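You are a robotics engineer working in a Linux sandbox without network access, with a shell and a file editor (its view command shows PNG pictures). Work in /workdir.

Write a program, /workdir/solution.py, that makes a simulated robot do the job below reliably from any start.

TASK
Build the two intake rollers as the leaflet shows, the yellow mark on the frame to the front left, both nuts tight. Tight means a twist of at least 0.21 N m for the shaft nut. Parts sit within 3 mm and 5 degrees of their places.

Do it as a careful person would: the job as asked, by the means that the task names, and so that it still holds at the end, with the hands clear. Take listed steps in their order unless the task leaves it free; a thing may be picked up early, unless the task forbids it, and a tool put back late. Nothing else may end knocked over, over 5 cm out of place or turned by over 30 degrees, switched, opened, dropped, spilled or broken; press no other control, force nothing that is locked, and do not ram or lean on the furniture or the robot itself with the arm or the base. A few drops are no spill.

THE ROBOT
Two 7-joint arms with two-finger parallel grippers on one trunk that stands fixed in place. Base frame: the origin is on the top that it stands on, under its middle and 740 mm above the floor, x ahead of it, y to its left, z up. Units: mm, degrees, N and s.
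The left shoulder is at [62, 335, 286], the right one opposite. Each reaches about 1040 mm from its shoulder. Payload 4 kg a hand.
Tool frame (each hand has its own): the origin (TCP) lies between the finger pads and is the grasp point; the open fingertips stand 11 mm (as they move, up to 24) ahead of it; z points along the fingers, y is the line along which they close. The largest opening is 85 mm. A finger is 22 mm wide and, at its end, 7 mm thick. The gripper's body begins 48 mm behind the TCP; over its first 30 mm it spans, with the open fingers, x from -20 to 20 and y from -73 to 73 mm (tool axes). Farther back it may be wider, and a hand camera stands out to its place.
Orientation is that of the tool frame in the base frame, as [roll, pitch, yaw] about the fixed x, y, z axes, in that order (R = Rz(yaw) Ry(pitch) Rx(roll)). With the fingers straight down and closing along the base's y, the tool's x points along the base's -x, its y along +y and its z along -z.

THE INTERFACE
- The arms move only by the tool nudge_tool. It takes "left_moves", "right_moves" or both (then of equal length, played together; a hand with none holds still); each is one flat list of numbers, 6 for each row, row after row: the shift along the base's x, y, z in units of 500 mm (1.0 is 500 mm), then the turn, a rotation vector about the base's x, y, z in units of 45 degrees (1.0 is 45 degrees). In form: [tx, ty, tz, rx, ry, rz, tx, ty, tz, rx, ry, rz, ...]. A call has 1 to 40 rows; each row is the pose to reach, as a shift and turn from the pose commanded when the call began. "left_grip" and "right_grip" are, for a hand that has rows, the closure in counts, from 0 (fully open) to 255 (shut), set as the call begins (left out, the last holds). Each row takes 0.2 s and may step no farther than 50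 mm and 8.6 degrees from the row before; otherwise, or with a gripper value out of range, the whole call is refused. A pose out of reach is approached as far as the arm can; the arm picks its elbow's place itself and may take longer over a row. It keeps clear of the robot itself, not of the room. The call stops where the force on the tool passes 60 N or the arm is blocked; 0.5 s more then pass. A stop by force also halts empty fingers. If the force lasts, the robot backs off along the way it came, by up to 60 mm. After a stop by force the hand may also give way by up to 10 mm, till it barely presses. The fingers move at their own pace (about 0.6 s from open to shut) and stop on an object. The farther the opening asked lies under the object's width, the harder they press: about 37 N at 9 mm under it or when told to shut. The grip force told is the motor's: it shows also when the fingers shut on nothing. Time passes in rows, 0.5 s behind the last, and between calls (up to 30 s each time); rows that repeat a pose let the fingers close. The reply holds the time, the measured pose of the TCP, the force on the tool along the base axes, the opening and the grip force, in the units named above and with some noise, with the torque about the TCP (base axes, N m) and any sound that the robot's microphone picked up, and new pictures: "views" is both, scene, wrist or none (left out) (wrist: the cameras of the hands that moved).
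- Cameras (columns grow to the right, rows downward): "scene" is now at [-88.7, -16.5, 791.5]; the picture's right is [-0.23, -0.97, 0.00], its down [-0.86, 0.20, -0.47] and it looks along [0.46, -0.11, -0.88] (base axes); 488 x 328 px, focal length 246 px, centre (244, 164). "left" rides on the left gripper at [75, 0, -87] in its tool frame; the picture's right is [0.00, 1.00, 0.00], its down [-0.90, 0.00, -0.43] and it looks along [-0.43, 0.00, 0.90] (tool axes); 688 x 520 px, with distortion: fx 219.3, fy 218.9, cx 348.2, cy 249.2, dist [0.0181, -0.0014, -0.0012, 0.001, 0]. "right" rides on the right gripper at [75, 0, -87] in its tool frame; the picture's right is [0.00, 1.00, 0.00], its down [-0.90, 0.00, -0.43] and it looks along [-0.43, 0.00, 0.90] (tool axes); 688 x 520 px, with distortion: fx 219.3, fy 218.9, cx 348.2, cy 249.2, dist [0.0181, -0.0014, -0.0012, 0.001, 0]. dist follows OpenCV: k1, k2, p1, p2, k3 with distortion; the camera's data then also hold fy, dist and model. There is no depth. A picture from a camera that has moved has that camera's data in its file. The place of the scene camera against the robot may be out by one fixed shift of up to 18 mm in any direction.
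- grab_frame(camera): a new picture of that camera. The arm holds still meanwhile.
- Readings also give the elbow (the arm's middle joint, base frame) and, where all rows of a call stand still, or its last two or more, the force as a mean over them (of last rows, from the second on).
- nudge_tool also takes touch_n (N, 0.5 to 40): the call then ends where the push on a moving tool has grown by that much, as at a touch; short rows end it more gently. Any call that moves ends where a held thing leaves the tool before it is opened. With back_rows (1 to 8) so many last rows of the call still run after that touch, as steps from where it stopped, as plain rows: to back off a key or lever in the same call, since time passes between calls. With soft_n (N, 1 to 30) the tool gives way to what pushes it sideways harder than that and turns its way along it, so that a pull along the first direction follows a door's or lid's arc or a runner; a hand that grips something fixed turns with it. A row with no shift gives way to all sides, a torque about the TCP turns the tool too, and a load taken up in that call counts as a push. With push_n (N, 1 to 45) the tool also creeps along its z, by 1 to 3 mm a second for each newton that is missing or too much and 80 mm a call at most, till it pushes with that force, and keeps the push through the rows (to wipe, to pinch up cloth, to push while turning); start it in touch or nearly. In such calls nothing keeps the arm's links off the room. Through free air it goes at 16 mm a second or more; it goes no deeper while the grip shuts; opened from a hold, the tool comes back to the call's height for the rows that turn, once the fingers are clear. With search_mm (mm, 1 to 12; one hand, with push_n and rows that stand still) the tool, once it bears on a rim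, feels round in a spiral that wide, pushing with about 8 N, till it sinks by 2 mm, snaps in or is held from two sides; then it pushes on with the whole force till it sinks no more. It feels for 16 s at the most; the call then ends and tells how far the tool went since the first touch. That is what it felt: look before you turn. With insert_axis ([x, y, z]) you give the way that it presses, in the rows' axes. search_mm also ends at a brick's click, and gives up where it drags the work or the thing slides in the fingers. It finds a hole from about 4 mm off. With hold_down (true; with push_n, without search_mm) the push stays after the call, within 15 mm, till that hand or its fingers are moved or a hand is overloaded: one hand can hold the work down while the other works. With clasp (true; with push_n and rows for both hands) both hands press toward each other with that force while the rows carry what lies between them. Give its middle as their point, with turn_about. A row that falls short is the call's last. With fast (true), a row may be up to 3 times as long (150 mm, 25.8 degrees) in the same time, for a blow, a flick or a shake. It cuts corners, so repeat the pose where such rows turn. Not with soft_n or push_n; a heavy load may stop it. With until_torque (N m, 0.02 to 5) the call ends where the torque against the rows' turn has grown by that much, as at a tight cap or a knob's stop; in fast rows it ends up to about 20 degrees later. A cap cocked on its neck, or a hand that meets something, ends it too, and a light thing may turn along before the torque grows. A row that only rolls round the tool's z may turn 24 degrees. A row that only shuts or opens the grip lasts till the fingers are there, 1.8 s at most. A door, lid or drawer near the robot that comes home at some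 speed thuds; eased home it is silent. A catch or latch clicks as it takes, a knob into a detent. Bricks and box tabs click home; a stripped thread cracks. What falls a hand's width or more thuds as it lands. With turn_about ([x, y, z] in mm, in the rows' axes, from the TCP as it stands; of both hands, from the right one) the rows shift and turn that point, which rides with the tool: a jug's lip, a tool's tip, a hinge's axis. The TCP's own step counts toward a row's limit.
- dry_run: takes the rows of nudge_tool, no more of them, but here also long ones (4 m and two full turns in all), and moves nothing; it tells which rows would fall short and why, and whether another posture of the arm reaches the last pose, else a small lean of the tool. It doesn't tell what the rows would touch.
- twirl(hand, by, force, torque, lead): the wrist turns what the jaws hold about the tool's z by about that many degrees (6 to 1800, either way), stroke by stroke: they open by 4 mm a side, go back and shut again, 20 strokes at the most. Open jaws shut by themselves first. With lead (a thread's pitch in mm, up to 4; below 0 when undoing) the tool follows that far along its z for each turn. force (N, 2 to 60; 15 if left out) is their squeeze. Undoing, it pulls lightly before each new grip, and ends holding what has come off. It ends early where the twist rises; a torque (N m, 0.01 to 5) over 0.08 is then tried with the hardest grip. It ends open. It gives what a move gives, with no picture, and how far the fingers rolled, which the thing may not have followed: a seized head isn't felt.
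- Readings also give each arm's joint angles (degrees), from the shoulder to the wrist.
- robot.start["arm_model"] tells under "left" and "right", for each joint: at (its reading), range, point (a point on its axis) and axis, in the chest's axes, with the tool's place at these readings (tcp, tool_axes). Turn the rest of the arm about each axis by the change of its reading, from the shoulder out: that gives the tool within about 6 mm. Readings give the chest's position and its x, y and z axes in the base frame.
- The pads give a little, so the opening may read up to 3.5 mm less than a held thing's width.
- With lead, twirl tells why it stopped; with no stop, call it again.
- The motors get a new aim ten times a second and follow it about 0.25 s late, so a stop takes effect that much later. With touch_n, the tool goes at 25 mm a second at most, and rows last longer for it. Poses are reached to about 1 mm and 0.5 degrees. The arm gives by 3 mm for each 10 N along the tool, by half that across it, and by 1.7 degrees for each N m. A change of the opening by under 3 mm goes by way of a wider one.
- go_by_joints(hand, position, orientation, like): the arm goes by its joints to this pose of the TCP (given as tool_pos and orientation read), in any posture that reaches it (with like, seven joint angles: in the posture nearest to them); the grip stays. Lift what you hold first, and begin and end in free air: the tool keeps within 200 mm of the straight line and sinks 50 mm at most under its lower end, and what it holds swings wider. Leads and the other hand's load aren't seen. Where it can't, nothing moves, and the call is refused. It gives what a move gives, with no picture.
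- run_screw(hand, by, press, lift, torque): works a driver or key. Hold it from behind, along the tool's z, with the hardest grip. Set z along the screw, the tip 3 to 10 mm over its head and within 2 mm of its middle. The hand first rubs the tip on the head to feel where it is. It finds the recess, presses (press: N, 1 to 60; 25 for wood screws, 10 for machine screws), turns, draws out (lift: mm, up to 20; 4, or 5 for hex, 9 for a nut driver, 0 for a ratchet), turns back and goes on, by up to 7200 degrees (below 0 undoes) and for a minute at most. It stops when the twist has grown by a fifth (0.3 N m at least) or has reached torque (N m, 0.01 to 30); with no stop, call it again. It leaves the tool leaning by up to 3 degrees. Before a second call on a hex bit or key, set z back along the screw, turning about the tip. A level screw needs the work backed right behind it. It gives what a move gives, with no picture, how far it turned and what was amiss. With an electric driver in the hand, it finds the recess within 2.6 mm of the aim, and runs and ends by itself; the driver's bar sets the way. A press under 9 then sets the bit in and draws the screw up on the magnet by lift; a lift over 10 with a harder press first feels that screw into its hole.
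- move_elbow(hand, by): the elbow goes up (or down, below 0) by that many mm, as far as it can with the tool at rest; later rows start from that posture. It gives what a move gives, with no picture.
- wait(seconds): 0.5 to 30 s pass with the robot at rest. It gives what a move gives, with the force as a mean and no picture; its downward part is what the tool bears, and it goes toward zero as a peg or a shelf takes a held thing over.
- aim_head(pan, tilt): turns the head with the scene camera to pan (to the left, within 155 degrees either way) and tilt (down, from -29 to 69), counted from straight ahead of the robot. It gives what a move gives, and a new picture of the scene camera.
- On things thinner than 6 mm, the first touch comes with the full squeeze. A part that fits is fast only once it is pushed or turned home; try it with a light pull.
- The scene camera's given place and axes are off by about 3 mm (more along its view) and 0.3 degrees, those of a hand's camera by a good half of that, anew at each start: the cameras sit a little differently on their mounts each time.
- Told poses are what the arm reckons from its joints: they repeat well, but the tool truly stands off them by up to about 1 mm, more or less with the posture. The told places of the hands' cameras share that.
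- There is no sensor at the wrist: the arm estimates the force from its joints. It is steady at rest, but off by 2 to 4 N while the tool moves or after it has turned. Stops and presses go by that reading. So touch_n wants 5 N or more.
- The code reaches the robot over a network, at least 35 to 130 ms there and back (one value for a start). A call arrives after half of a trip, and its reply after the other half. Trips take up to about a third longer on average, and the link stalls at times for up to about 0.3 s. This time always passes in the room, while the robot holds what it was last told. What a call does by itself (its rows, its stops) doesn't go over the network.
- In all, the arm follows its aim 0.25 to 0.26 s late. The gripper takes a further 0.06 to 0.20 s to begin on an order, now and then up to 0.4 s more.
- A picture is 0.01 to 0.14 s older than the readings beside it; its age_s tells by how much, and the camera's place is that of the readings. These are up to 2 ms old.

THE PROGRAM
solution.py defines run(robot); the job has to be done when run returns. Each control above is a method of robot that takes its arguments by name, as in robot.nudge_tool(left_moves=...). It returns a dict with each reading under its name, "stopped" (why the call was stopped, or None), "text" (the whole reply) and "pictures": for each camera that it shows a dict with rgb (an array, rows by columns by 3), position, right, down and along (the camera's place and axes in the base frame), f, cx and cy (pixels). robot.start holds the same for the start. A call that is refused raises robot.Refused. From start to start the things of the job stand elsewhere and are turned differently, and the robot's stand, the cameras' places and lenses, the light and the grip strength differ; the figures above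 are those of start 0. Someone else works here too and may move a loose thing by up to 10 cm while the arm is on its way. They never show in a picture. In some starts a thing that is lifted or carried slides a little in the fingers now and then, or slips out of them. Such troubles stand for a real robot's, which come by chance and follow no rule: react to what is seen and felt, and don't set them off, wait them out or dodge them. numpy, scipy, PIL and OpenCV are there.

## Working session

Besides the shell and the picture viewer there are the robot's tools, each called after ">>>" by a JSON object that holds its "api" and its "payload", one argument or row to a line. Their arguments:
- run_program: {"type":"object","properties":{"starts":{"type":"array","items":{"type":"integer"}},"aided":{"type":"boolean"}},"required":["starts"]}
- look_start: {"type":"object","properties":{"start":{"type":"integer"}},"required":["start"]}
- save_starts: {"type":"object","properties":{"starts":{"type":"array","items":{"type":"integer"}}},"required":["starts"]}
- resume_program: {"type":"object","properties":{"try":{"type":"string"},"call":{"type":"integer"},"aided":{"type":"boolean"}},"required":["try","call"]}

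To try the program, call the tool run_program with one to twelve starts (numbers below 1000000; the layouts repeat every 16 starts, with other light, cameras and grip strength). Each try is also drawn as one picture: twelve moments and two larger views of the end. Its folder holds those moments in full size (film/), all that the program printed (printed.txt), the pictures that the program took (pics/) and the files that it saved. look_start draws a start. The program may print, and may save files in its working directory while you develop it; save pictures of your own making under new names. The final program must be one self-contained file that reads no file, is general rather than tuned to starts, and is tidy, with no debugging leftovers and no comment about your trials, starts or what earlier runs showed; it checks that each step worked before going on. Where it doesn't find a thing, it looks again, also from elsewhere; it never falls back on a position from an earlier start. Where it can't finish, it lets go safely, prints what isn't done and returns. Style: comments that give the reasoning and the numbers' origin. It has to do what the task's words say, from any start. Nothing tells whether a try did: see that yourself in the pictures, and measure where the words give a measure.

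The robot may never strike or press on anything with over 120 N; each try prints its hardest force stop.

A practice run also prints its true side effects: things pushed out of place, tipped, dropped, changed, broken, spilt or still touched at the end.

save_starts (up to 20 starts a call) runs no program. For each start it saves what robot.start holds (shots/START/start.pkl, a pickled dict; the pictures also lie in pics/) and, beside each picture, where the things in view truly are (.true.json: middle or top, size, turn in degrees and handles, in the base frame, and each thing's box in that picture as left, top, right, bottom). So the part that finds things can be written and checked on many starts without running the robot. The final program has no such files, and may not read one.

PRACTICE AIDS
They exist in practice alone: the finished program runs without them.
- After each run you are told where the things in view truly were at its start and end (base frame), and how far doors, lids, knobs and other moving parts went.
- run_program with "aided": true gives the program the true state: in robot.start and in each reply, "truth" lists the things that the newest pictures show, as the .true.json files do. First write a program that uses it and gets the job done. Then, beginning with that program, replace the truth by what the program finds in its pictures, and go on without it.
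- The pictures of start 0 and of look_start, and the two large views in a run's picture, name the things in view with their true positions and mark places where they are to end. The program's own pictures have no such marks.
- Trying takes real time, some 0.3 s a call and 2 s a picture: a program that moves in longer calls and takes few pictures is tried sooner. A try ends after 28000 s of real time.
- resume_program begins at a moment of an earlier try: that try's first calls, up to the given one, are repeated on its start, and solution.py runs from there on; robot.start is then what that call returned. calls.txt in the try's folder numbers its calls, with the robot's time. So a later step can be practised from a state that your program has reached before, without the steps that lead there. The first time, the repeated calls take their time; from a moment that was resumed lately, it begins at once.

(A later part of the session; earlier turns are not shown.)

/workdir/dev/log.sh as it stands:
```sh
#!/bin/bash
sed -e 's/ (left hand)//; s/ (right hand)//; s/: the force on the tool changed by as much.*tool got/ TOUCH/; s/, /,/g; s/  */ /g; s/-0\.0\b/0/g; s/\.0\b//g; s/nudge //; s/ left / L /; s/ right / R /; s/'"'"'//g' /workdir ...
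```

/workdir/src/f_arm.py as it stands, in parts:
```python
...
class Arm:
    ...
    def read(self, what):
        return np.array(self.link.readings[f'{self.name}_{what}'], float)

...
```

```bash
cd /workdir/dev && ./log.sh 029_start14 | grep -n "TROUBLE\|checkpoint" | cut -c1-140; cat exp6.py
```

```text
17:== checkpoint 15 (0 0) clock 26.10 real 69
51:== checkpoint 37 (1 0) clock 83.00 real 145
84:== checkpoint 58 (1 1) clock 123.40 real 212
117:== checkpoint 79 (2 1) clock 162.30 real 278
150:== checkpoint 100 (2 2) clock 201.60 real 342
183:== checkpoint 121 (3 2) clock 239.40 real 404
217:== checkpoint 143 (3 3) clock 281.00 real 473
251:== checkpoint 165 (4 3) clock 326.60 real 545
286:== checkpoint 188 (4 4) clock 371.40 real 620
319:== checkpoint 209 (5 4) clock 403.30 real 675
353:== checkpoint 231 (5 5) clock 438.60 real 742
387:== checkpoint 253 (6 5) clock 478.90 real 836
423:== TROUBLE orange the ring binds on the shaft
444:== TROUBLE orange the ring binds on the shaft
463:== TROUBLE orange the ring binds on the shaft
487:== checkpoint 309 (6 6) clock 584.20 real 1127
546:== checkpoint 350 (7 6) clock 653.20 real 1214
580:== checkpoint 372 (7 7) clock 687.70 real 1268
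604:== TROUBLE plate the part slipped out of the fingers
635:== TROUBLE plate the part slipped out of the fingers
687:== checkpoint 439 (8 8) clock 788.30 real 1407
703:== TROUBLE nut the fingers did not close on the part
739:== TROUBLE nut the part slipped out of the fingers
792:== TROUBLE nut the part slipped out of the fingers
848:== TROUBLE nut the part slipped out of the fingers
1028:== TROUBLE nut the part slipped out of the fingers
1081:== checkpoint 692 (9 8) clock 1253.80 real 2212
1093:== TROUBLE nut a finger met something on the way down
1113:== TROUBLE nut a finger met something on the way down
1133:== TROUBLE nut a finger met something on the way down
1233:== TROUBLE nut the part slipped out of the fingers
1261:== TROUBLE nut a finger met something on the way down
1276:== TROUBLE nut no hand can get at the part
1290:== TROUBLE nut the arm was stopped: stopped in row 2: the arm was blocked (hand on something outside); the commanded pose is now the me
1305:== TROUBLE nut the arm was stopped: stopped in row 2: the arm was blocked (hand on something outside); the commanded pose is now the me

def experiment(robot):
    b = Builder(robot); b.survey((0, 0, 0))
    rng = np.random.default_rng(int(abs(b.bench.parts[0].place[0]) * 1000))
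    b.tighten = lambda shaft: b.tight.append(shaft)
    _follow = Arm.follow; armed = [0]
    def follow(arm, way):
        if armed[0] and arm.load and len(way) > 2 and way[-1].shape == (4, 4) and way[-1][2, 3] > 200:
            armed[0] -= 1
            _follow(arm, way[:-1])
            d = (way[-2] - way[-1])[:3, 3]; r = rng.uniform(10, 70)
            arm.move(shifted(way[-1], unit(d) * r + np.r_[rng.normal(0, 2, 2), 0]))
            log('== DROP', arm.load.kind, r); print('drop', arm.load.kind, round(r), end='; ')
            w = arm.load.width
            try: arm.grip(w + 5)
            except Trouble: pass
            arm.grip(w - 10)
        _follow(arm, way)
    Arm.follow = follow
    class Gone(Exception): pass
    _search = b.search
    def search(kind, count, looks):
        _search(kind, count, looks)
        if looks is None and not b.bench.loose(kind): raise Gone()
    b.search = search
    missing = 0
    for kind, shaft in JOBS:
        checkpoint(b)
        if kind == 'plate' and missing: break
        armed[0] = {'plate': 2, 'nut': 3}.get(kind, 0)
        try:
            b.add(kind, shaft)
            known = len(b.bench.loose(kind)) - b.bench.unbuilt(kind)
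            if known: print('UNSEEN', kind, known); log('== UNSEEN', kind, known)
        except (Trouble, Gone) as e:
            print('FAILED', kind, e); log('== FAILED', kind, e); missing += 1
            for arm in b.arms: arm.lost = None; arm.rise()
    b.withdraw()
```

```bash
cd /workdir/dev && ./log.sh 029_start14 | sed -n '388,487p' | cut -c1-210
```

```text
#254 t484 go_by L -> [713.9 225.3 364] F [2 -2.6 -1.3] op 61.20 [-0.1 -0.5 0.2 0.4 0 -0.5 0.2]
#255 t487 go_by L -> [616 647.3 524] F [1.8 -1.7 -0.4] op 61.20 [2.4 0 3.6 0 -1.2 -1.2 0.8]
travel R [678 -271.4 34.8] cost 0.00 [0] (1) [19 48 0 54 -152 -82 113] [19 60 0 66 -148 -61 100]
#256 t491 go_by R -> [678 -271 227.4] F [-2 -0.7 -0.3] op 61.90 [-1.4 0.2 -3.4 -0.1 2.5 -0.7 -1.3]
#257 t492 R 5 [-49.1 62.9 -132.6 0.1 0 0.1] {right_grip: 62} -> [629.3 -208.4 95.4] F [-1.8 -1.6 -1] op 64.80
#258 pic right
#259 t494 R 3 [48.7 -63 -0.6 0 -0.1 0.1] -> [677.2 -272 95] F [-2.7 -0.2 -1.5] op 64.80
#260 pic right
board [2.8 0] 0.76
found ((orange [675.3 -274.5 17.9] 20.70 3.38 1.04) (long [688.1 -337.4 12.7] 0.00 58.55 0.86))
travel R [678.5 -271 34.8] cost 0.00 [0] () [19 48 0 54 -151 -82 113] [19 61 0 66 -147 -61 100]
#261 t498 R 2 [1.3 1 -20.2 -0.8 -0.3 0.2] {right_grip: 62} -> [679.1 -270.3 74.6] F [-2.5 0.1 -0.8] op 64.80
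#262 t501 R 9 [-0.6 -0.7 -39.8 0.1 0.2 -0.2] {touch_n: 8} -> [678.5 -270.6 34.4] F [-0.3 -0.4 0.7] op 64.80
#263 t502 R 2 [0 0 0 0 0 0] {right_grip: 132} -> [678.6 -270.6 34.4] F [-0.4 -0.6 0.1] op 51.10
#264 t504 R 5 [-0.1 -0.4 60.4 0.1 0.2 0.2] -> [678 -271.7 94.6] F [1 0 -1.5] op 51.10
#265 pic right
held orange [-5.9 0 15.1] moved [0.4 -0.1 1] [-0.3 -0.1 -0.4] 0.75
travel R [490.9 -52.6 130.3] cost 0.00 [0] (1 2 2) [54 25 0 103 -131 -52 74] [54 35 0 109 -119 -43 56]
#266 t508 go_by R -> [628.7 -167.8 100.1] F [2.2 -1 -0.8] op 51.10 [0.4 0 0.7 0.2 0 0.6 -0.4]
#267 t509 R 5 [0.1 -0.5 127.9 -0.2 0.1 0.1] -> [628.7 -169.3 227.9] F [0.6 0.7 -2.1] op 51.10
#268 t511 R 6 [-137.8 116.7 0.1 0.1 -0.1 0] -> [490.7 -51.9 227.2] F [2.5 0.6 -1.5] op 51.10
#269 t512 R 3 [0.2 -0.7 -26.1 0.1 -0.1 -0.1] -> [491.3 -52.4 201.3] F [2.9 0.1 -0.6] op 51.10
#270 pic right
held orange [-5.8 -0.1 15.1] moved [0.1 0.1 0.1] [0 -0.1 0] 0.72
tip shares (0.91 0.94 0.61 0.59)
tip [0.3 -1.5 0]
#271 t514 R 5 [-0.1 -1.8 -19.3 0.2 0 -0.1] {touch_n: 8} -> [491.2 -54.3 181.8] F [-0.3 1 0] op 51.10
#272 t516 R 7 [0 0.1 -16.8 -0.3 0.1 0] {touch_n: 6} -> [491.1 -54.1 165.6] F [-0.8 -0.5 0.9] op 51.10
entry [0 0] -6.38 [-0.8 -0.5 0.9]
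#273 t518 R 9 [0 0 -37.4 0 0 0] {touch_n: 10} -> [491.5 -54.3 158.1] F [0.8 0.5 -4] op 51.10 stopped in row 4 TOUCH
seat 29.91 [0.8 0.5 -4]
#274 t519 R 7 [0 0 -29.9 0 0 0] {touch_n: 14} -> [491.2 -54.1 156.4] F [-0.2 -0.3 -2.7] op 51.10 stopped in row 4 TOUCH
seat 28.21 [-0.2 -0.3 -2.7]
#275 t521 R 7 [0 0 -28.2 0 0 0] {touch_n: 18} -> [491.2 -54 154.7] F [-0.1 1.1 -2.4] op 51.10 stopped in row 4 TOUCH
seat 26.53 [-0.1 1.1 -2.4]
== TROUBLE orange the ring binds on the shaft
#276 t522 R 5 [0 0 73.3 0 0 0] -> [491.2 -54.5 228.9] F [0.5 1 -3.2] op 51.10
#277 pic right
held orange [-6 -0.1 15.3] moved [0 0 -0.2] [-0.1 -0.3 0.2] 0.73
travel R [491 -53.4 130.5] cost 0.00 [0] () [53 25 0 102 -132 -52 75] [53 35 0 108 -120 -43 57]
#278 t524 R 3 [-0.2 1.1 -27.6 -0.1 0.5 -0.1] -> [490.6 -53.7 201.4] F [-0.8 0.5 -1] op 51.10
#279 pic right
held orange [-6.2 0.1 14.9] moved [-0.4 0 0.2] [0.1 0.3 -0.2] 0.70
tip shares (0.87 0.95 0.67 0.45)
tip [-0.6 -0.4 0]
#280 t526 R 5 [0.1 -0.1 -19.3 0.2 -0.5 0] {touch_n: 8} -> [490.9 -53.8 182] F [0.5 0.8 1.4] op 51.10
#281 t528 R 7 [-0.2 0 -16.9 0.3 0 0] {touch_n: 6} -> [490.9 -54 172.2] F [-1.1 0.2 0] op 51.10 stopped in row 6 TOUCH
entry [0.2 -0.2] 0.11 [-1.1 0.2 0]
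#282 t531 R 13 [0 0 0 0 0 0] {push_n: 4,insert_axis: [0,0,-1]} -> [490.5 -54.2 164.9] F [-1.4 -2.7 0.6] op 51.10
entry [-0.2 -0.4] -7.18 [-1.4 -2.7 0.6]
#283 t533 R 9 [0 0 -36.6 0 0 0] {touch_n: 10} -> [490.8 -54.1 157.6] F [1.4 1.1 -1.7] op 51.10 stopped in row 4 TOUCH
seat 29.33 [1.4 1.1 -1.7]
#284 t534 R 7 [0 0 -29.3 0 0 0] {touch_n: 14} -> [490.6 -53.9 156] F [-0.9 -1 -2.7] op 51.10 stopped in row 3 TOUCH
seat 27.71 [-0.9 -1 -2.7]
#285 t536 R 7 [0 0 -27.7 0 0 0] {touch_n: 18} -> [490.9 -53.8 154.5] F [-0.4 0.3 -2.5] op 51.10 stopped in row 4 TOUCH
seat 26.22 [-0.4 0.3 -2.5]
== TROUBLE orange the ring binds on the shaft
#286 t537 R 5 [0 0 73.5 0 0 0] -> [491.2 -53.7 229.1] F [1.4 0.2 -2.5] op 51.10
#287 pic right
held orange [-6.2 0.4 15.1] moved [0 -0.3 -0.1] [0 0 0.1] 0.74
travel R [494.7 -50.8 130.4] cost 0.00 [0] () [49 49 0 58 -152 -99 48] [49 55 0 64 -152 -88 42]
#288 t540 R 10 [3.5 2.9 -27.9 -0.4 0.2 -60] -> [495 -49.9 201.3] F [0.2 -1 -1.1] op 51.10
#289 pic right
held orange [-5.3 0.1 15.4] moved [0.4 -0.8 0.3] [0.3 0.1 0.2] 0.75
tip shares (0.88 0.95 0.67 0.62)
tip [-0.1 -0.8 0]
#290 t542 R 5 [-0.8 -0.8 -19.4 -0.3 -0.1 -0.3] {touch_n: 8} -> [493.8 -51.5 181.3] F [1.7 -0.4 1.3] op 51.10
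#291 t544 R 7 [0.4 0.8 -16.4 0.1 -0.1 0.1] {touch_n: 6} -> [494 -50.7 164.8] F [-1.7 -1.3 0.6] op 50.90
entry [-0.3 -0.1] -7.05 [-1.7 -1.3 0.6]
#292 t546 R 9 [0 0 -36.7 0 0 0] {touch_n: 10} -> [494.1 -50.9 154.9] F [1.9 -0.5 -4.6] op 50.90 stopped in row 5 TOUCH
seat 26.82 [1.9 -0.5 -4.6]
#293 t548 R 7 [0 0 -26.8 0 0 0] {touch_n: 14} -> [494 -50.9 154.7] F [-0.7 -0.1 -1.7] op 50.90 stopped in row 4 TOUCH
seat 26.63 [-0.7 -0.1 -1.7]
#294 t549 R 7 [0 0 -26.6 0 0 0] {touch_n: 18} -> [494.3 -50.8 153.6] F [0.2 0.1 -1.2] op 50.90 stopped in row 4 TOUCH
seat 25.53 [0.2 0.1 -1.2]
== TROUBLE orange the ring binds on the shaft
#295 t551 R 5 [0 0 74.4 0 0 0] -> [493.8 -50.4 228.5] F [-0.3 -0.1 -1.6] op 50.90
#296 pic right
held orange [-5.5 0 15.1] moved [0.1 0.3 0] [-0.2 0 0] 0.73
travel R [495.7 -60.5 130] cost 0.00 [8.8] (1 1 1 1) [10 30 0 94 136 -63 -68] [10 39 0 100 129 -53 -55]
#297 t556 go_by R -> [730.8 -167.9 532.9] F [3.9 1.5 -3.7] op 50.40 [0.7 0.1 1.6 -0.2 -0.9 0.7 -0.3]
#298 t560 go_by R -> [703.2 6 727.7] F [5.8 2.1 -2.7] op 49.90 [-0.3 0.2 0 -0.1 0.4 0 -0.3]
#299 t564 go_by R -> [581.1 146.9 533.5] F [4.5 0.5 -1.1] op 49.90 [-0.9 0.3 -1.2 -0.3 0.6 0.4 -0.2]
#300 t569 go_by R -> [495.6 -60.6 227.9] F [1.1 -0.8 -1.9] op 49.90 [1.8 -0.2 3 0.3 -1.5 -0.8 1.3]
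#301 t570 R 3 [0.1 0.1 -27.1 -0.1 0.1 0.1] -> [495.7 -60 200.7] F [1.9 -1.1 -2] op 49.90
#302 pic right
held orange [-8.5 -1 13.3] moved [-0.5 -3.6 -0.4] [-0.2 0 7.3] 0.79
tip shares (0.96 0.85 0.48 0.51)
tip [-2.2 -0.3 0]
#303 t572 R 5 [-1.9 2.6 -18.5 0.1 0 -7.3] {touch_n: 8} -> [493.6 -58.2 182.5] F [0.5 0.2 -0.2] op 49.90
#304 t574 R 7 [0.2 0.8 -17.3 0.1 -0.2 -0.1] {touch_n: 6} -> [493.9 -57.2 171.6] F [-0.6 -0.5 0.9] op 49.90 stopped in row 6 TOUCH
entry [0.1 0.2] -0.60 [-0.6 -0.5 0.9]
#305 t577 R 13 [0 0 0 0 0 0] {push_n: 4,insert_axis: [0,0,-1]} -> [493.7 -57.5 166.9] F [-2.3 -0.5 1.4] op 49.90
entry [-0.1 -0.1] -5.30 [-2.3 -0.5 1.4]
#306 t580 R 9 [0 0 -38.5 0 0 0] {touch_n: 10} -> [493.8 -57.2 130] F [-5.1 -0.1 3.3] op 49.90
seat 1.61 [-5.1 -0.1 3.3]
#307 t581 R 2 [0 0 0 0 0 0] {right_grip: 73} -> [493.7 -57.2 129.9] F [-0.9 0.9 -0.2] op 60.80
#308 t583 R 3 [0 0 30 0 0 0] -> [493.9 -57.9 158.6] F [-2 0 -2.5] op 60.80
#309 t584 R 5 [0 0 69.4 0 0 0] -> [493.8 -57.5 227.9] F [0.2 -0.5 -2.4] op 60.80
== checkpoint 309 (6 6) clock 584.20 real 1127
```

```bash
cd /workdir/dev && ./log.sh 029_start14 | sed -n '598,690p' | cut -c1-200 | grep -v "pic "
```

```text
#384 t710 go_by R -> [558.7 -223 100.4] F [0.8 -1.6 -3.5] op 37.90 [0.2 -0.1 0.5 0 -0.3 0.1 0.2]
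#385 t712 R 5 [0.4 -0.1 127.6 0.1 -0.1 0.1] -> [559.6 -223 228.2] F [-1.2 -0.6 -4.3] op 37.90
#386 t714 R 4 [-40.5 70.3 -0.2 0 0 0.2] -> [518.6 -153 227.3] F [0.5 -0.2 -3.4] op 37.90
== DROP plate 49.20
#387 t715 R 2 [0 0 0 0 0 0] {right_grip: 125} -> [518.8 -153.2 227.3] F [0.9 -0.4 -2.2] op 43.20
#388 t716 R 2 [0 0 0 0 0 0] {right_grip: 171} -> [518.8 -153.2 227.3] F [0.8 -0.1 -1.9] op 28.10
== TROUBLE plate the part slipped out of the fingers
#389 t718 R 2 [0 0 0 0 0 0] {right_grip: 109} -> [518.8 -153.2 227.2] F [0.8 0.1 -1.8] op 49.20
travel R [455 -217 216.6] cost 32.00 [0] (2) [6 15 0 107 -17 53 76] [6 15 0 109 -18 51 77]
#390 t719 R 5 [-63.8 -63.8 0.8 14.2 -2.2 -18.2] -> [455.5 -216.5 229] F [0.8 1.4 -3.3] op 49.20
#391 t720 R 2 [-0.5 -0.5 -12.4 0.2 0.3 0] {right_grip: 0} -> [454.2 -217.6 216.2] F [1.5 0.7 -1.2] op 85.20
board [-2 0] 0.53
found ((plate [623.3 -134.7 16] 0.00 8.23 0.95))
travel R [623.3 -134.7 37.2] cost 15.00 [0] (2 1) [19 43 0 57 0 80 79] [19 54 0 72 0 54 79]
#393 t722 R 2 [0 0 11.8 0 0 0] -> [454.3 -217.2 227.5] F [0.6 1.2 -4.4] op 85.20
#394 t725 go_by R -> [623.1 -135 227.7] F [-0.2 -0.9 -1.7] op 85.20 [-0.3 -0.2 -0.3 0.3 0.2 -0.3 0.2]
#395 t727 R 5 [11.7 -78.9 -130.5 -0.1 0.1 -0.1] {right_grip: 101} -> [634.7 -213.7 97.1] F [0.7 -0.2 -1.9] op 51.10
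#397 t728 R 3 [-11.4 79 0.1 0 0 -0.1] -> [623.4 -135 97.9] F [1.4 0.9 -2.4] op 51.10
board [0 0] 0.93
found ((plate [623.9 -134.6 16] 0.00 8.17 0.92))
travel R [623.9 -134.6 37.2] cost 15.00 [0] () [19 43 0 57 0 80 79] [19 54 0 71 0 54 79]
#399 t730 R 2 [0.5 0.4 -20.7 0.1 0 -0.1] {right_grip: 101} -> [624.1 -134.8 77.4] F [0.3 0.4 -2] op 51.10
#400 t733 R 10 [-0.2 0.2 -40.2 0.1 -0.1 0.5] {touch_n: 8} -> [624 -134.7 36.7] F [0.1 -0.4 0.6] op 51.10
#401 t734 R 2 [0 0 0 0 0 0] {right_grip: 170} -> [624.1 -134.7 36.9] F [0.2 -0.3 0.2] op 37.90
#402 t736 R 5 [-0.2 0.1 60.3 0.1 -0.1 -0.1] -> [623.6 -134.3 97.2] F [-0.3 -0.2 -1.8] op 37.90
held plate [0.8 -0.9 21.4] moved [-0.9 0.5 -0.5] [-0.5 -0.1 0.1] 0.75
travel R [495 -111 175] cost 0.00 [0] (1 2 2) [26 28 0 85 0 67 64] [26 31 0 90 0 59 64]
#404 t738 go_by R -> [584.6 -111.3 100.8] F [1.4 -1 -1.6] op 37.90 [0.3 -0.1 0.9 0 -0.8 0.1 0.8]
#405 t739 R 5 [0.4 0.3 127.2 0.1 0 0] -> [585.2 -111 227.4] F [-0.4 -1.6 -1.4] op 37.90
#406 t740 R 3 [-75.6 -0.8 0.6 0.1 -0.1 0] -> [509.3 -112 228.1] F [0.5 -1.1 -1.3] op 37.90
== DROP plate 14.11
#407 t742 R 2 [0 0 0 0 0 0] {right_grip: 125} -> [509.6 -112 228] F [0.7 -1.2 0] op 43.20 heard: thud
#408 t743 R 2 [0 0 0 0 0 0] {right_grip: 171} -> [509.5 -112 227.9] F [0.6 -1 0] op 28.10
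== TROUBLE plate the part slipped out of the fingers
#409 t744 R 2 [0 0 0 0 0 0] {right_grip: 109} -> [509.5 -112 227.9] F [0.4 -0.9 0] op 49.20
travel R [420.5 -196.5 216.6] cost 32.00 [0] (1) [19 6 0 118 -2 41 6] [19 7 0 120 -2 38 6]
#410 t748 go_by R -> [420 -197 228] F [0.5 1.1 -0.1] op 49.20 [2.9 0 3.7 0 -1 0.3 1.3]
#411 t749 R 2 [0.5 0.5 -11.4 0 -0.1 0] {right_grip: 0} -> [420.4 -196.9 216.6] F [0.4 0.1 2] op 85.20
board [0.3 0] 0.56
found ((plate [591.5 -96.5 16] 0.00 5.68 0.95))
travel R [591.5 -96.5 37.2] cost 15.00 [0] (2 1) [24 41 0 62 0 77 -108] [24 53 0 76 0 52 -108]
#413 t751 R 2 [0 0 11.4 0 0 0] -> [420.6 -196.6 228.3] F [1.2 -1 -0.3] op 85.20
#414 t757 go_by R -> [591 -96.8 227.8] F [0.2 -1.3 -0.2] op 85.20 [0.5 -0.3 1.5 0.6 -1.2 -0.5 1]
#415 t759 R 5 [-7.4 79.9 -130.6 -0.2 0.2 -0.1] {right_grip: 101} -> [583.8 -16.4 97.4] F [0.2 -0.9 -0.4] op 51.10
#417 t761 R 4 [7.7 -80.1 -0.2 0.2 -0.3 0] -> [591.4 -96.8 97.4] F [-0.4 0.2 -0.4] op 51.10
board [0.7 0] 0.92
found ((plate [592.9 -96.7 16] 0.00 5.66 0.95))
travel R [592.9 -96.7 37.2] cost 15.00 [0] () [24 41 0 62 0 78 -108] [24 53 0 75 0 52 -108]
#419 t762 R 2 [1.5 0.1 -20.2 0 -0.1 0] {right_grip: 101} -> [593.7 -96.7 77.9] F [0.7 -0.9 -0.1] op 51.10
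#420 t765 R 10 [-0.8 0 -40.7 0 -0.1 0] {touch_n: 8} -> [592.2 -97.2 36.4] F [-0.3 -0.2 0.4] op 51.10
#421 t766 R 2 [0 0 0 0 0 0] {right_grip: 170} -> [592.3 -97.3 36.6] F [-0.6 0.6 -0.2] op 37.90
#422 t768 R 5 [0.6 0.6 60.6 0.1 0.4 0] -> [593.1 -96.7 97.4] F [-0.5 -0.1 -2.9] op 37.90
held plate [-0.5 0.4 21.3] moved [-0.3 -0.1 -0.7] [0.2 0 0] 0.77
travel R [494.5 -110.4 175] cost 0.00 [0] (1 2 2) [27 28 0 85 0 68 -117] [27 31 0 90 0 59 -117]
#424 t770 go_by R -> [585 -110.2 100.2] F [-0.7 1.4 -2.4] op 37.90 [0.5 -0.1 1.4 0.1 -1.5 -0.1 1.4]
#425 t771 R 5 [-0.5 -0.2 127.8 -0.2 0 -0.2] -> [583.7 -111.2 228.7] F [-1.8 0 -3] op 37.90
#426 t773 R 4 [-89.2 0.8 -0.7 0.2 0.1 0.3] -> [494.7 -110.5 226.9] F [-0.8 0.2 -1.2] op 37.90
#427 t774 R 3 [-0.2 0.1 -17.6 0.2 -0.1 -0.1] -> [494.6 -110.5 209.3] F [-0.5 0.5 -0.1] op 37.90
#428 t775 R 3 [-1 29.8 0 0 0 0] -> [493.7 -80.1 209.8] F [0 -1.4 -2.4] op 37.90
held plate [-0.5 -0.1 21.1] moved [0.4 0 0.2] [0.1 0 0] 0.76
tip shares (0.91 0.91 0.60 0.48)
tip [1.4 -0.7 0]
#430 t777 R 6 [0.5 109 0 0 0 0] -> [493.9 28.7 209] F [-0.4 -1.1 -2.6] op 37.90
held plate [-0.3 0.1 20.6] moved [-0.2 -0.2 0.5] [-0.1 0 0] 0.75
tip shares (0.92 0.87 0.38 0.54)
tip [-0.9 -0.3 0]
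studs 110.06 0.85
#432 t780 R 7 [1 -139.7 -0.4 -0.2 -0.2 0.7] -> [495.1 -111.1 209.5] F [-1 0 -1.4] op 37.90
#433 t781 R 4 [-0.2 0.1 -11.9 0.1 -0.1 0.1] {touch_n: 8} -> [495.1 -110.6 198] F [0.9 0.1 -0.6] op 37.90
#434 t783 R 5 [-0.2 -0.4 -10.4 0.1 0.4 0.1] {touch_n: 6} -> [494.8 -111.1 186.7] F [-1.4 0 -0.6] op 37.90
entry [-0.1 -0.2] -7.90 [-1.4 0 -0.6]
#435 t784 R 4 [0 0 -14.4 0 0 0] {touch_n: 10} -> [495.2 -110.8 174.7] F [-0.3 -0.9 3.2] op 37.90
seat 2.45 [-0.3 -0.9 3.2]
held plate [-0.2 0 21] moved [0.1 -0.1 -0.4] [0.2 0 0] 0.67
holes [-0.2 0.2]
#437 t786 R 2 [0 0 0 0 0 0] {right_grip: 109} -> [495.1 -110.8 174.6] F [-0.6 -0.7 -0.3] op 49.20
#438 t787 R 3 [0 0 30 0 0 0] -> [494.9 -110.9 202.9] F [1.8 -0.9 -1.8] op 49.20
#439 t788 R 3 [0 0 25.1 0 0 0] -> [494.6 -111.2 228] F [0.8 0 -2.5] op 49.20
== checkpoint 439 (8 8) clock 788.30 real 1407
#440 t795 go_by R -> [413.6 -750.5 358] F [3.2 1.2 -2.4] op 49.20 [0.5 -0.1 1.1 0 -0.8 0 1]
travel L [443.9 222.2 39.6] cost 0.00 [0] (1 1) [-11 20 -35 102 13 63 7] [-8 41 -35 115 40 36 -17]
#441 t800 go_by L -> [697 459.9 370] F [1.1 -2.1 -0.5] op 61.20 [-1.6 0.8 -1.9 -0.6 1.4 0.3 -0.6]
```

```bash
cd /workdir/dev && ./log.sh 029_start14 | sed -n '1060,1135p;1225,1320p' | cut -c1-190 | grep -v "pic \|^board\|tip shares"
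```

```text
#682 t1241 R 3 [-0.4 -1.7 -15.3 0.3 0 0.4] -> [495.6 -167 212.6] F [1.1 1.1 0] op 29.50
#683 t1243 R 4 [-64.9 -28.7 0 0 0 0] -> [431.1 -195.3 212.4] F [1.5 0.8 -0.4] op 29.50
nut shares (0.74)
held nut [-1 -0.3 21.3] moved [-0.1 0.2 -0.2] [0 0 0] 0.74
tip [-0.7 0.8 0]
#685 t1244 R 4 [64.1 30.1 -0.1 -0.2 0.1 0] -> [494.7 -164.9 212.6] F [0.6 -0.3 0.3] op 29.50
#686 t1246 R 4 [0.5 -0.3 -11.3 0.4 -0.2 -0.1] {touch_n: 8} -> [495.4 -166.2 201.3] F [0.4 1.4 -0.6] op 29.50
#687 t1247 R 5 [-0.2 1 -10 -0.2 -0.1 -0.1] {touch_n: 6} -> [495.8 -165.3 196.3] F [0.1 -0.5 -1.7] op 29.20 stopped in row 5 TOUCH
nut shares (0.66)
held nut [-0.9 -0.3 20.5] moved [0 0 0.8] [0 0 0] 0.66
entry [0.6 0] -1.26 [0.1 -0.5 -1.7]
#689 t1251 R 13 [0 0 0 0 0 0] {push_n: 4,insert_axis: [0,0,-1]} -> [495.3 -165.1 193.2] F [-1.7 -0.8 3.4] op 29.20
nut shares (0.68)
held nut [-0.9 -0.1 21.1] moved [0.1 -0.2 -0.6] [0 0 0] 0.68
entry [0.1 0] -4.97 [-1.7 -0.8 3.4]
#691 t1253 R 2 [0 0 0 0 0 0] {right_grip: 141} -> [495.3 -165.1 193.1] F [-0.7 -0.6 -0.7] op 38.40
#692 t1254 R 3 [0 0 34.9 0 0 0] -> [495.3 -165.4 226.9] F [-0.8 -0.3 -1.4] op 38.40
== checkpoint 692 (9 8) clock 1253.80 real 2212
travel R [563.5 -115.8 38.1] cost 120.00 [7.4] (2) [23 36 0 71 0 73 -11] [23 49 0 84 0 47 -11]
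#693 t1256 R 4 [68.2 49.6 1.1 -0.9 1.9 -12.9] -> [563.5 -115.4 227.3] F [-1.7 -1.7 -1.3] op 38.40
#694 t1258 R 5 [-4.2 -80.3 -129.2 0.1 -0.1 -0.1] {right_grip: 126} -> [558.9 -196.7 98] F [-0.5 -0.5 -0.5] op 43.20
#696 t1259 R 4 [4.6 80.9 0.1 0.1 -0.1 0] -> [563.7 -114.5 98.2] F [-0.5 -0.4 -0.8] op 43.20
found ((nut [564.5 -115.7 19] 180.00 59.46 0.76))
travel R [564.5 -115.7 38.1] cost 120.00 [6.5] () [23 36 0 71 0 73 -11] [23 49 0 84 0 47 -11]
#698 t1262 R 2 [0.8 -1.2 -20.1 -0.2 0.4 0] {right_grip: 126} -> [565 -116.3 77.8] F [-1.2 -0.9 -0.6] op 43.20
#699 t1263 R 9 [-0.5 0.6 -39.7 -0.3 -0.2 0] {touch_n: 8} -> [564.9 -116.8 73.6] F [0.8 -0.8 0.4] op 43.20 stopped in row 4 TOUCH
== TROUBLE nut a finger met something on the way down
#700 t1266 R 9 [0 0 154.4 0 0 0] -> [564.5 -116.5 227.9] F [1.2 0 -0.9] op 43.20
travel R [424.4 -95.3 216.6] cost 32.00 [0] (2) [40 14 0 108 13 47 -48] [40 15 0 109 14 45 -48]
#701 t1267 R 5 [-140.1 21.2 0.1 1.5 -15.2 -12] -> [424.4 -95 227.7] F [1.5 1.8 -1] op 43.20
#702 t1268 R 2 [0 -0.3 -11.1 -0.2 0.1 0.1] {right_grip: 0} -> [424.5 -95.4 216.5] F [0.2 0.8 1.5] op 85.20
found ((nut [563.9 -115.2 19] 180.00 0.14 0.84))
travel R [563.9 -115.2 38.1] cost 120.00 [6.7] (2 2) [23 36 0 71 0 73 -23] [23 49 0 84 0 47 -23]
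#704 t1271 R 2 [0 0 11.5 0 0 0] -> [424.5 -95.4 228.4] F [1.7 1 -0.8] op 85.20
#705 t1272 R 5 [139.4 -19.8 -0.4 0.3 15 0] -> [564.6 -115.9 227.6] F [0.2 -1 0.3] op 85.20
#706 t1274 R 5 [-21.4 -76.6 -129.5 -0.1 -0.3 -0.1] {right_grip: 126} -> [542.2 -191.9 98.6] F [0.2 1.8 0.4] op 43.60
#708 t1275 R 3 [21.7 76.7 -0.5 0 0 -0.1] -> [564.6 -114.6 97.4] F [-0.2 0.7 0.3] op 43.60
found ((nut [564.4 -115.7 19] 180.00 59.13 0.74))
travel R [564.4 -115.7 38.1] cost 120.00 [6.6] () [23 36 0 71 0 73 -23] [23 49 0 84 0 47 -23]
#710 t1278 R 2 [-0.2 -1.1 -19.3 0.1 0.1 0] {right_grip: 126} -> [564.6 -116.3 78.4] F [0.2 -0.5 -0.2] op 43.60
#711 t1280 R 10 [-0.2 0.6 -40.3 0 0.1 0] {touch_n: 8} -> [564.2 -116.2 73.9] F [-0.3 -0.4 2.1] op 43.60 stopped in row 4 TOUCH
== TROUBLE nut a finger met something on the way down
#712 t1282 R 9 [0 0 154.1 0 0 0] -> [564.3 -116.3 228.1] F [-0.7 1.1 0.1] op 43.60
travel R [512.9 -232.2 216.6] cost 32.00 [0] (1) [5 18 0 102 -13 49 50] [5 19 0 104 -14 47 51]
#713 t1286 go_by R -> [512.7 -232.2 228.2] F [2.6 0.4 -0.2] op 43.60 [-1.7 0 -1.9 -0.1 0.9 0 -0.9]
#714 t1288 R 2 [0.2 0 -11.6 0 0 0.2] {right_grip: 0} -> [513.1 -232.2 216.7] F [1.4 1.4 1.8] op 85.20
found ((nut [563.4 -115.8 19] 180.00 0.29 0.88))
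travel R [563.4 -115.8 38.1] cost 120.00 [18.9] (2 1) [41 39 35 71 -22 76 17] [42 54 35 84 -35 53 27]
#716 t1290 R 2 [0 0 11.3 0 0 0] -> [512.9 -232.2 228] F [1.1 2.3 -1.5] op 85.20
#717 t1293 go_by R -> [563.7 -115.8 228.1] F [1 0.9 0.6] op 85.20 [-0.8 -1.5 -2.2 0.9 2 -0.6 -1]
#718 t1294 R 5 [12.2 -79.1 -130 0.1 0.1 -0.1] {right_grip: 126} -> [575.2 -195 97.8] F [-0.1 1.3 -1.5] op 42.80
#720 t1296 R 4 [-11.8 79.2 0.3 -0.2 -0.2 -0.1] -> [563.6 -115.7 99] F [1.8 0.1 0.7] op 42.80
found ((nut [564.2 -115.6 19] 180.00 1.00 0.79))
travel R [564.2 -115.6 38.1] cost 120.00 [17.1] () [41 39 35 71 -22 76 17] [42 54 35 84 -35 54 27]
#722 t1299 R 2 [0.6 0.1 -20.9 0.2 -0.1 0.3] {right_grip: 126} -> [564.7 -116.1 77.3] F [0.8 1.3 -0.2] op 42.80
#723 t1300 R 9 [-0.5 0.5 -39.2 0.2 0.3 -0.1] {touch_n: 8} -> [564.4 -115.7 74.3] F [-0.2 -0.8 1.3] op 42.80 stopped in row 3 TOUCH
== TROUBLE nut a finger met something on the way down
#724 t1303 R 9 [0 0 153.7 0 0 0] -> [564 -116 227.8] F [0.3 -1 -0.9] op 42.80
#725 t1308 go_by R -> [479.3 -698.6 371.9] F [1.8 1.8 -0.1] op 42.80 [0.1 0 0.4 0 -0.4 0 0.5]
held nut [1.3 -0.4 20] moved [0.2 -0.2 0.8] [0 0 0] 0.69
travel R [492.3 -53.7 184.6] cost 0.00 [13] (1 2 2) [33 31 0 79 1 70 -103] [33 34 0 83 1 63 -103]
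#787 t1417 go_by R -> [402.2 -209.5 100.6] F [0.3 -0.5 -0.9] op 29.50 [0.9 -0.1 1.3 -0.1 -0.9 0.1 0.9]
#788 t1419 R 5 [0.1 -0.1 127.4 0.1 -0.1 0.3] -> [402.2 -209.1 227.5] F [0.6 0.8 -1.2] op 29.50
#789 t1420 R 4 [54.6 97.4 0.5 0.1 -0.1 -0.2] -> [457.2 -112.1 228.2] F [-1.6 -0.1 -0.3] op 29.50
== DROP nut 68.92
#790 t1422 R 2 [0 0 0 0 0 0] {right_grip: 150} -> [457.2 -112 228.2] F [-1.2 0.1 0] op 35.50 heard: thud
#791 t1423 R 2 [0 0 0 0 0 0] {right_grip: 196} -> [457.2 -112 228.1] F [-1.3 0 0.1] op 19.60
== TROUBLE nut the part slipped out of the fingers
#792 t1424 R 2 [0 0 0 0 0 0] {right_grip: 132} -> [457.2 -112 228.1] F [-1.2 0 0.2] op 41.50
#793 t1428 go_by R -> [410.5 -753.3 357.7] F [2.4 1.5 -2.2] op 41.50 [1.7 -0.1 2.8 0.1 -1.7 -0.1 1.6]
travel L [467 -45.1 216.6] cost 32.00 [0] (1) [34 35 0 73 -16 71 91] [34 36 0 75 -16 69 91]
#794 t1433 go_by L -> [466.5 -45.3 227.5] F [1.4 -2.4 3.4] op 85.20 [-1.4 0.1 -2.3 0 1.4 -0.3 -1.2]
#795 t1434 L 2 [0.5 0.2 -10.9 0 -0.1 -0.3] {left_grip: 0} -> [467.8 -45.2 217] F [-0.7 -1.3 2.5] op 85.20
found ()
travel L [405.1 -41.5 216.6] cost 32.00 [0] (2 2) [38 29 0 85 -16 65 89] [38 29 0 86 -17 63 89]
#797 t1435 L 2 [0 0 11 0 0 0] -> [467.6 -45 228.4] F [-1.5 -2 0.2] op 85.20
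#798 t1436 L 3 [-62.5 3.5 -0.4 0 0.2 0.3] -> [405.1 -41.2 227.7] F [0.2 -2.3 1.2] op 85.20
#799 t1437 L 2 [0 -0.3 -11.1 0 0.1 -0.1] {left_grip: 0} -> [405.1 -41.3 216.1] F [-0.2 -1.5 2.5] op 85.20
found ((nut [455.4 -110.9 35] 0.00 59.95 0.85))
travel L [455.4 -110.9 55.6] cost 0.00 [19] (2 1) [48 42 0 58 0 79 -144] [48 52 0 72 0 56 -144]
#801 t1440 L 2 [0 0 11.9 0 0 0] -> [404.9 -41.7 228.6] F [0.2 -2.4 -0.8] op 85.20
#802 t1452 go_by L -> [455.7 -110.9 228.4] F [-2.7 -2.1 -0.2] op 85.20 [0.7 -0.1 2.2 0.1 -1.7 0 1.3]
#803 t1454 L 5 [-74.9 -28.7 -112.8 0.2 -0.1 0.1] {left_grip: 126} -> [380.1 -139 115.2] F [-2.6 -4 0.5] op 43.60
#805 t1455 L 4 [75.3 28.1 0.4 -0.4 -0.1 0.1] -> [452.9 -113.8 118.2] F [-8.5 -4.6 7.1] op 43.60
found ((nut [455.4 -110.3 35] 0.00 0.22 0.56))
travel L [455.4 -110.3 55.6] cost 18.63 [19] () [48 42 0 59 0 79 -144] [48 52 0 72 0 55 -144]
#807 t1458 L 2 [2.5 3.5 -22.6 0.2 1.1 0.2] {left_grip: 126} -> [456.8 -110.7 97.4] F [-7.5 -3.5 5.5] op 43.90
#808 t1459 L 10 [-1.4 0.4 -41.8 0.2 0.3 0] {touch_n: 8} -> [454.8 -110.7 94.6] F [-4.4 2.2 0.8] op 43.60 stopped in row 2 TOUCH
== TROUBLE nut a finger met something on the way down
#809 t1462 L 8 [0 0 133.4 0 0 0] -> [458.8 -107.8 227.5] F [-1.7 1.3 -1.1] op 43.60 heard: thud
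travel L [406.7 -84.3 216.6] cost 32.00 [0] (1) [54 26 0 89 10 52 -36] [54 27 0 91 10 50 -36]
#810 t1468 go_by L -> [406.4 -84.6 228.5] F [1.6 -0.2 2.4] op 43.60 [-0.4 -0.1 -0.6 0 0.5 0 -0.6]
#811 t1469 L 2 [0.3 0.3 -11.9 0.1 0.2 -0.2] {left_grip: 0} -> [407.5 -84.3 215.7] F [0.4 -1.6 2.6] op 85.20
found ()
travel L [347.2 -83.7 216.6] cost 32.00 [0] (2 2) [61 22 0 96 12 50 -43] [61 23 0 97 12 48 -44]
#813 t1470 L 2 [0 0 12.3 0 0 0] -> [407.4 -84.2 228.4] F [0.8 -1.8 0.6] op 85.20
#814 t1472 L 3 [-60.2 0.5 -0.4 0 -0.2 0.2] -> [347.2 -83.6 228.4] F [1.1 -2.1 1.3] op 85.20
#815 t1472 L 2 [0 -0.1 -11.8 0 -0.1 0.2] {left_grip: 0} -> [346.3 -83.9 216] F [0.6 -1.4 2.5] op 85.20
found ((nut [478.8 -110.9 35] 0.00 59.79 0.88))
== TROUBLE nut no hand can get at the part
#817 t1475 L 2 [0 0 12 0 0 0] -> [347.3 -83.8 228.6] F [1.8 -2.1 0.5] op 85.20
travel L [484.2 16 216.6] cost 32.00 [0] (1) [28 33 0 77 -16 71 98] [28 34 0 79 -16 69 98]
#818 t1483 go_by L -> [484.3 15.1 227.8] F [0.4 1 1.4] op 85.20 [-0.3 0.2 -0.2 -0.1 -0.1 0.2 -0.1]
#819 t1484 L 2 [-0.1 0.9 -11.2 0.1 -0.2 -0.2] {left_grip: 0} -> [484.2 17.1 216.6] F [1.2 1.5 0.1] op 85.20
found ((nut [479.5 -110.4 35] 0.00 60.00 0.81))
travel L [473.3 -110.4 57.3] cost 74.00 [174.6] (2 1 1 1) [63 43 0 96 -120 -39 69] [63 49 0 97 -111 -36 58]
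#821 t1487 L 2 [0 0 11.4 0 0 0] -> [484 17.1 228.2] F [1.7 2.4 0.8] op 85.20
#822 t1490 go_by L -> [630.1 -19.8 493.5] F [5.5 -0.1 -0.4] op 85.20 [-1.1 0 -1.4 -0.1 0.8 0 -0.4]
#823 t1496 go_by L -> [481.5 -207.1 515] F [6.6 -0.6 1] op 85.20 [-3.8 0.3 -5.2 -0.2 2.8 -1.4 -1.7]
#824 t1498 go_by L -> [477.4 -127.9 145.4] F [11.2 -18.6 33.9] op 85.60 [-1.6 -2.4 -2.5 0 3.8 0.5 -3.8]
#825 t1504 L 2 [0 0 0 0 0 0] {left_grip: 144} -> [468.3 -147.8 156.7] F [1.5 -1.5 5.2] op 37.60 stops so far: 1 stopped in row 2: the arm was blocked (hand on something outside); the command
== TROUBLE nut the arm was stopped: stopped in row 2: the arm was blocked (hand on something outside); the commanded pose is now the measured one
#826 t1506 L 5 [0 0 71.3 0 0 0] -> [469.6 -146.4 226] F [3.3 -2.2 1.4] op 37.20 stops so far: 1
travel L [517.8 -67.3 216.6] cost 32.00 [0] (1 1) [33 43 0 59 -15 78 90] [33 44 0 60 -15 76 90]
#827 t1510 go_by L -> [522.5 -333.7 343.9] F [5.1 -0.4 0.6] op 37.20 [0 0.2 0.2 -0.3 0.2 0.4 -0.1] stops so far: 1
#828 t1513 go_by L -> [518.2 -67.6 228] F [2.9 -1.2 0.8] op 37.20 [-0.5 0.2 -0.5 -0.2 0.2 0.2 0] stops so far: 1
#829 t1514 L 2 [-0.4 0.3 -11.4 0 -0.1 0] {left_grip: 0} -> [517.9 -67.2 217] F [1.2 1.7 0.7] op 85.20 stops so far: 1
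found ((nut [479.3 -110.4 35] 0.00 60.00 0.93))
travel L [473.1 -110.4 57.3] cost 74.00 [169.7] (2 1 1 1) [63 43 0 96 60 39 -111] [63 49 0 97 69 36 -122]
#831 t1516 L 2 [0 0 11 0 0 0] -> [517.6 -67 227.3] F [1.8 -0.1 1.4] op 85.20 stops so far: 1
#832 t1519 go_by L -> [611.4 -95.4 666.9] F [6.5 -0.6 0.5] op 85.20 [-2.2 0.2 -3.1 -0.4 1.7 0.2 -0.7] stops so far: 1
#833 t1530 go_by L -> [481.9 -206.5 515.3] F [5.7 -0.1 2.2] op 85.20 [1.4 -0.1 2.4 -0.2 -2.2 -0.8 1.9] stops so far: 1
#834 t1532 go_by L -> [476.7 -128.7 145.5] F [9.6 -19.8 35.5] op 85.60 [0.8 -2.7 1.5 -0.2 -0.2 -2.7 -1.1] stops so far: 1
#835 t1538 L 2 [0 0 0 0 0 0] {left_grip: 144} -> [468.6 -148.7 156.5] F [1.5 -2.5 1.7] op 37.60 stops so far: 2 stopped in row 2: the arm was blocked (hand on something outside); the command
== TROUBLE nut the arm was stopped: stopped in row 2: the arm was blocked (hand on something outside); the commanded pose is now the measured one
== FAILED nut the shaft nut could not be put on
#836 t1540 L 5 [0 0 71.5 0 0 0] -> [469.7 -147.5 226.5] F [3.5 -1.1 -0.1] op 37.20 stops so far: 2
#837 t1543 go_by L -> [702.7 417.3 349.2] F [4.6 0.6 2.9] op 37.20 [1.1 -0.1 2.1 -0.1 -1.7 -0.7 1.6] stops so far: 2
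#838 t1547 go_by L -> [330 913.6 475.2] F [6.7 -0.3 0.9] op 37.20 [0.7 -0.2 1.2 0.2 -0.5 -0.5 0.3] stops so far: 2
== end 838 real 2744
```

```bash
cd /workdir/dev && for d in ../runs/02[0-9]_*; do n=$(basename $d); ./log.sh $n 2>/dev/null | python3 -c "
import sys,re
L=sys.stdin.read().split('\n')
for i,l in enumerate(L):
    m=re.match(r'travel . \[(.*?)\] cost ([\d.]+) \[([\d.]+)\]',l)
    if m and float(m[3])>60:
        nxt=next((x for x in L[i+1:] if x.startswith(('==','held','travel'))),'')
        if '()' in l: print('$n',m[1],m[2],m[3],nxt[:70])
"; done; sed -n 175,443p ../src/e_bench.py | grep -n "^def \|^    def "
```

```text
020_start17 515.4 -207.9 43.5 8.00 166.8 held plate [-0.1 -0.2 23.4] moved [-0.5 -0.2 -2.1] [-0.1 0.4 -0.1] 0.6
028_start10 493.8 -46.6 56.6 14.00 102.6 held short [-10.4 -0.2 24.2] moved [-0.4 -0.1 -2.7] [0 -0.1 0] 0.89
029_start12 454.4 63.2 37.2 15.00 68 held plate [0 -0.4 22] moved [0.1 -0.8 -0.5] [0 0 0] 0.82
7:def resting(bench, kind, place, rotation):
16:def best_shifts(views, shape, guesses, span):
26:def nearest_views(views, place, count):
38:    def __init__(self, view, bench, kind, place):
61:    def level(self, z):
64:    def unexplained(self, layers):
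71:    def explained(self, where):
95:def leans_on_something(bench, kind, where):
108:def locate_ring(views, bench, kind, place):
116:    def tipped(angles, headings):
120:    def settled(where, freedom):
150:def locate_plate(views, bench, place):
170:def locate(views, bench, kind, place):
174:def find_parts(views, bench, middle=TABLE, half=TABLE_HALF, known=(), expected=()):
180:    def is_new(place):
183:    def sightings(kind):
206:def held_outline(tool, kind):
208:    def outline(view, where):
215:def locate_held(view, tool, load):
234:def locate_held_nut(view, tool, load, lifted):
253:def locate_tip(view, place):
```

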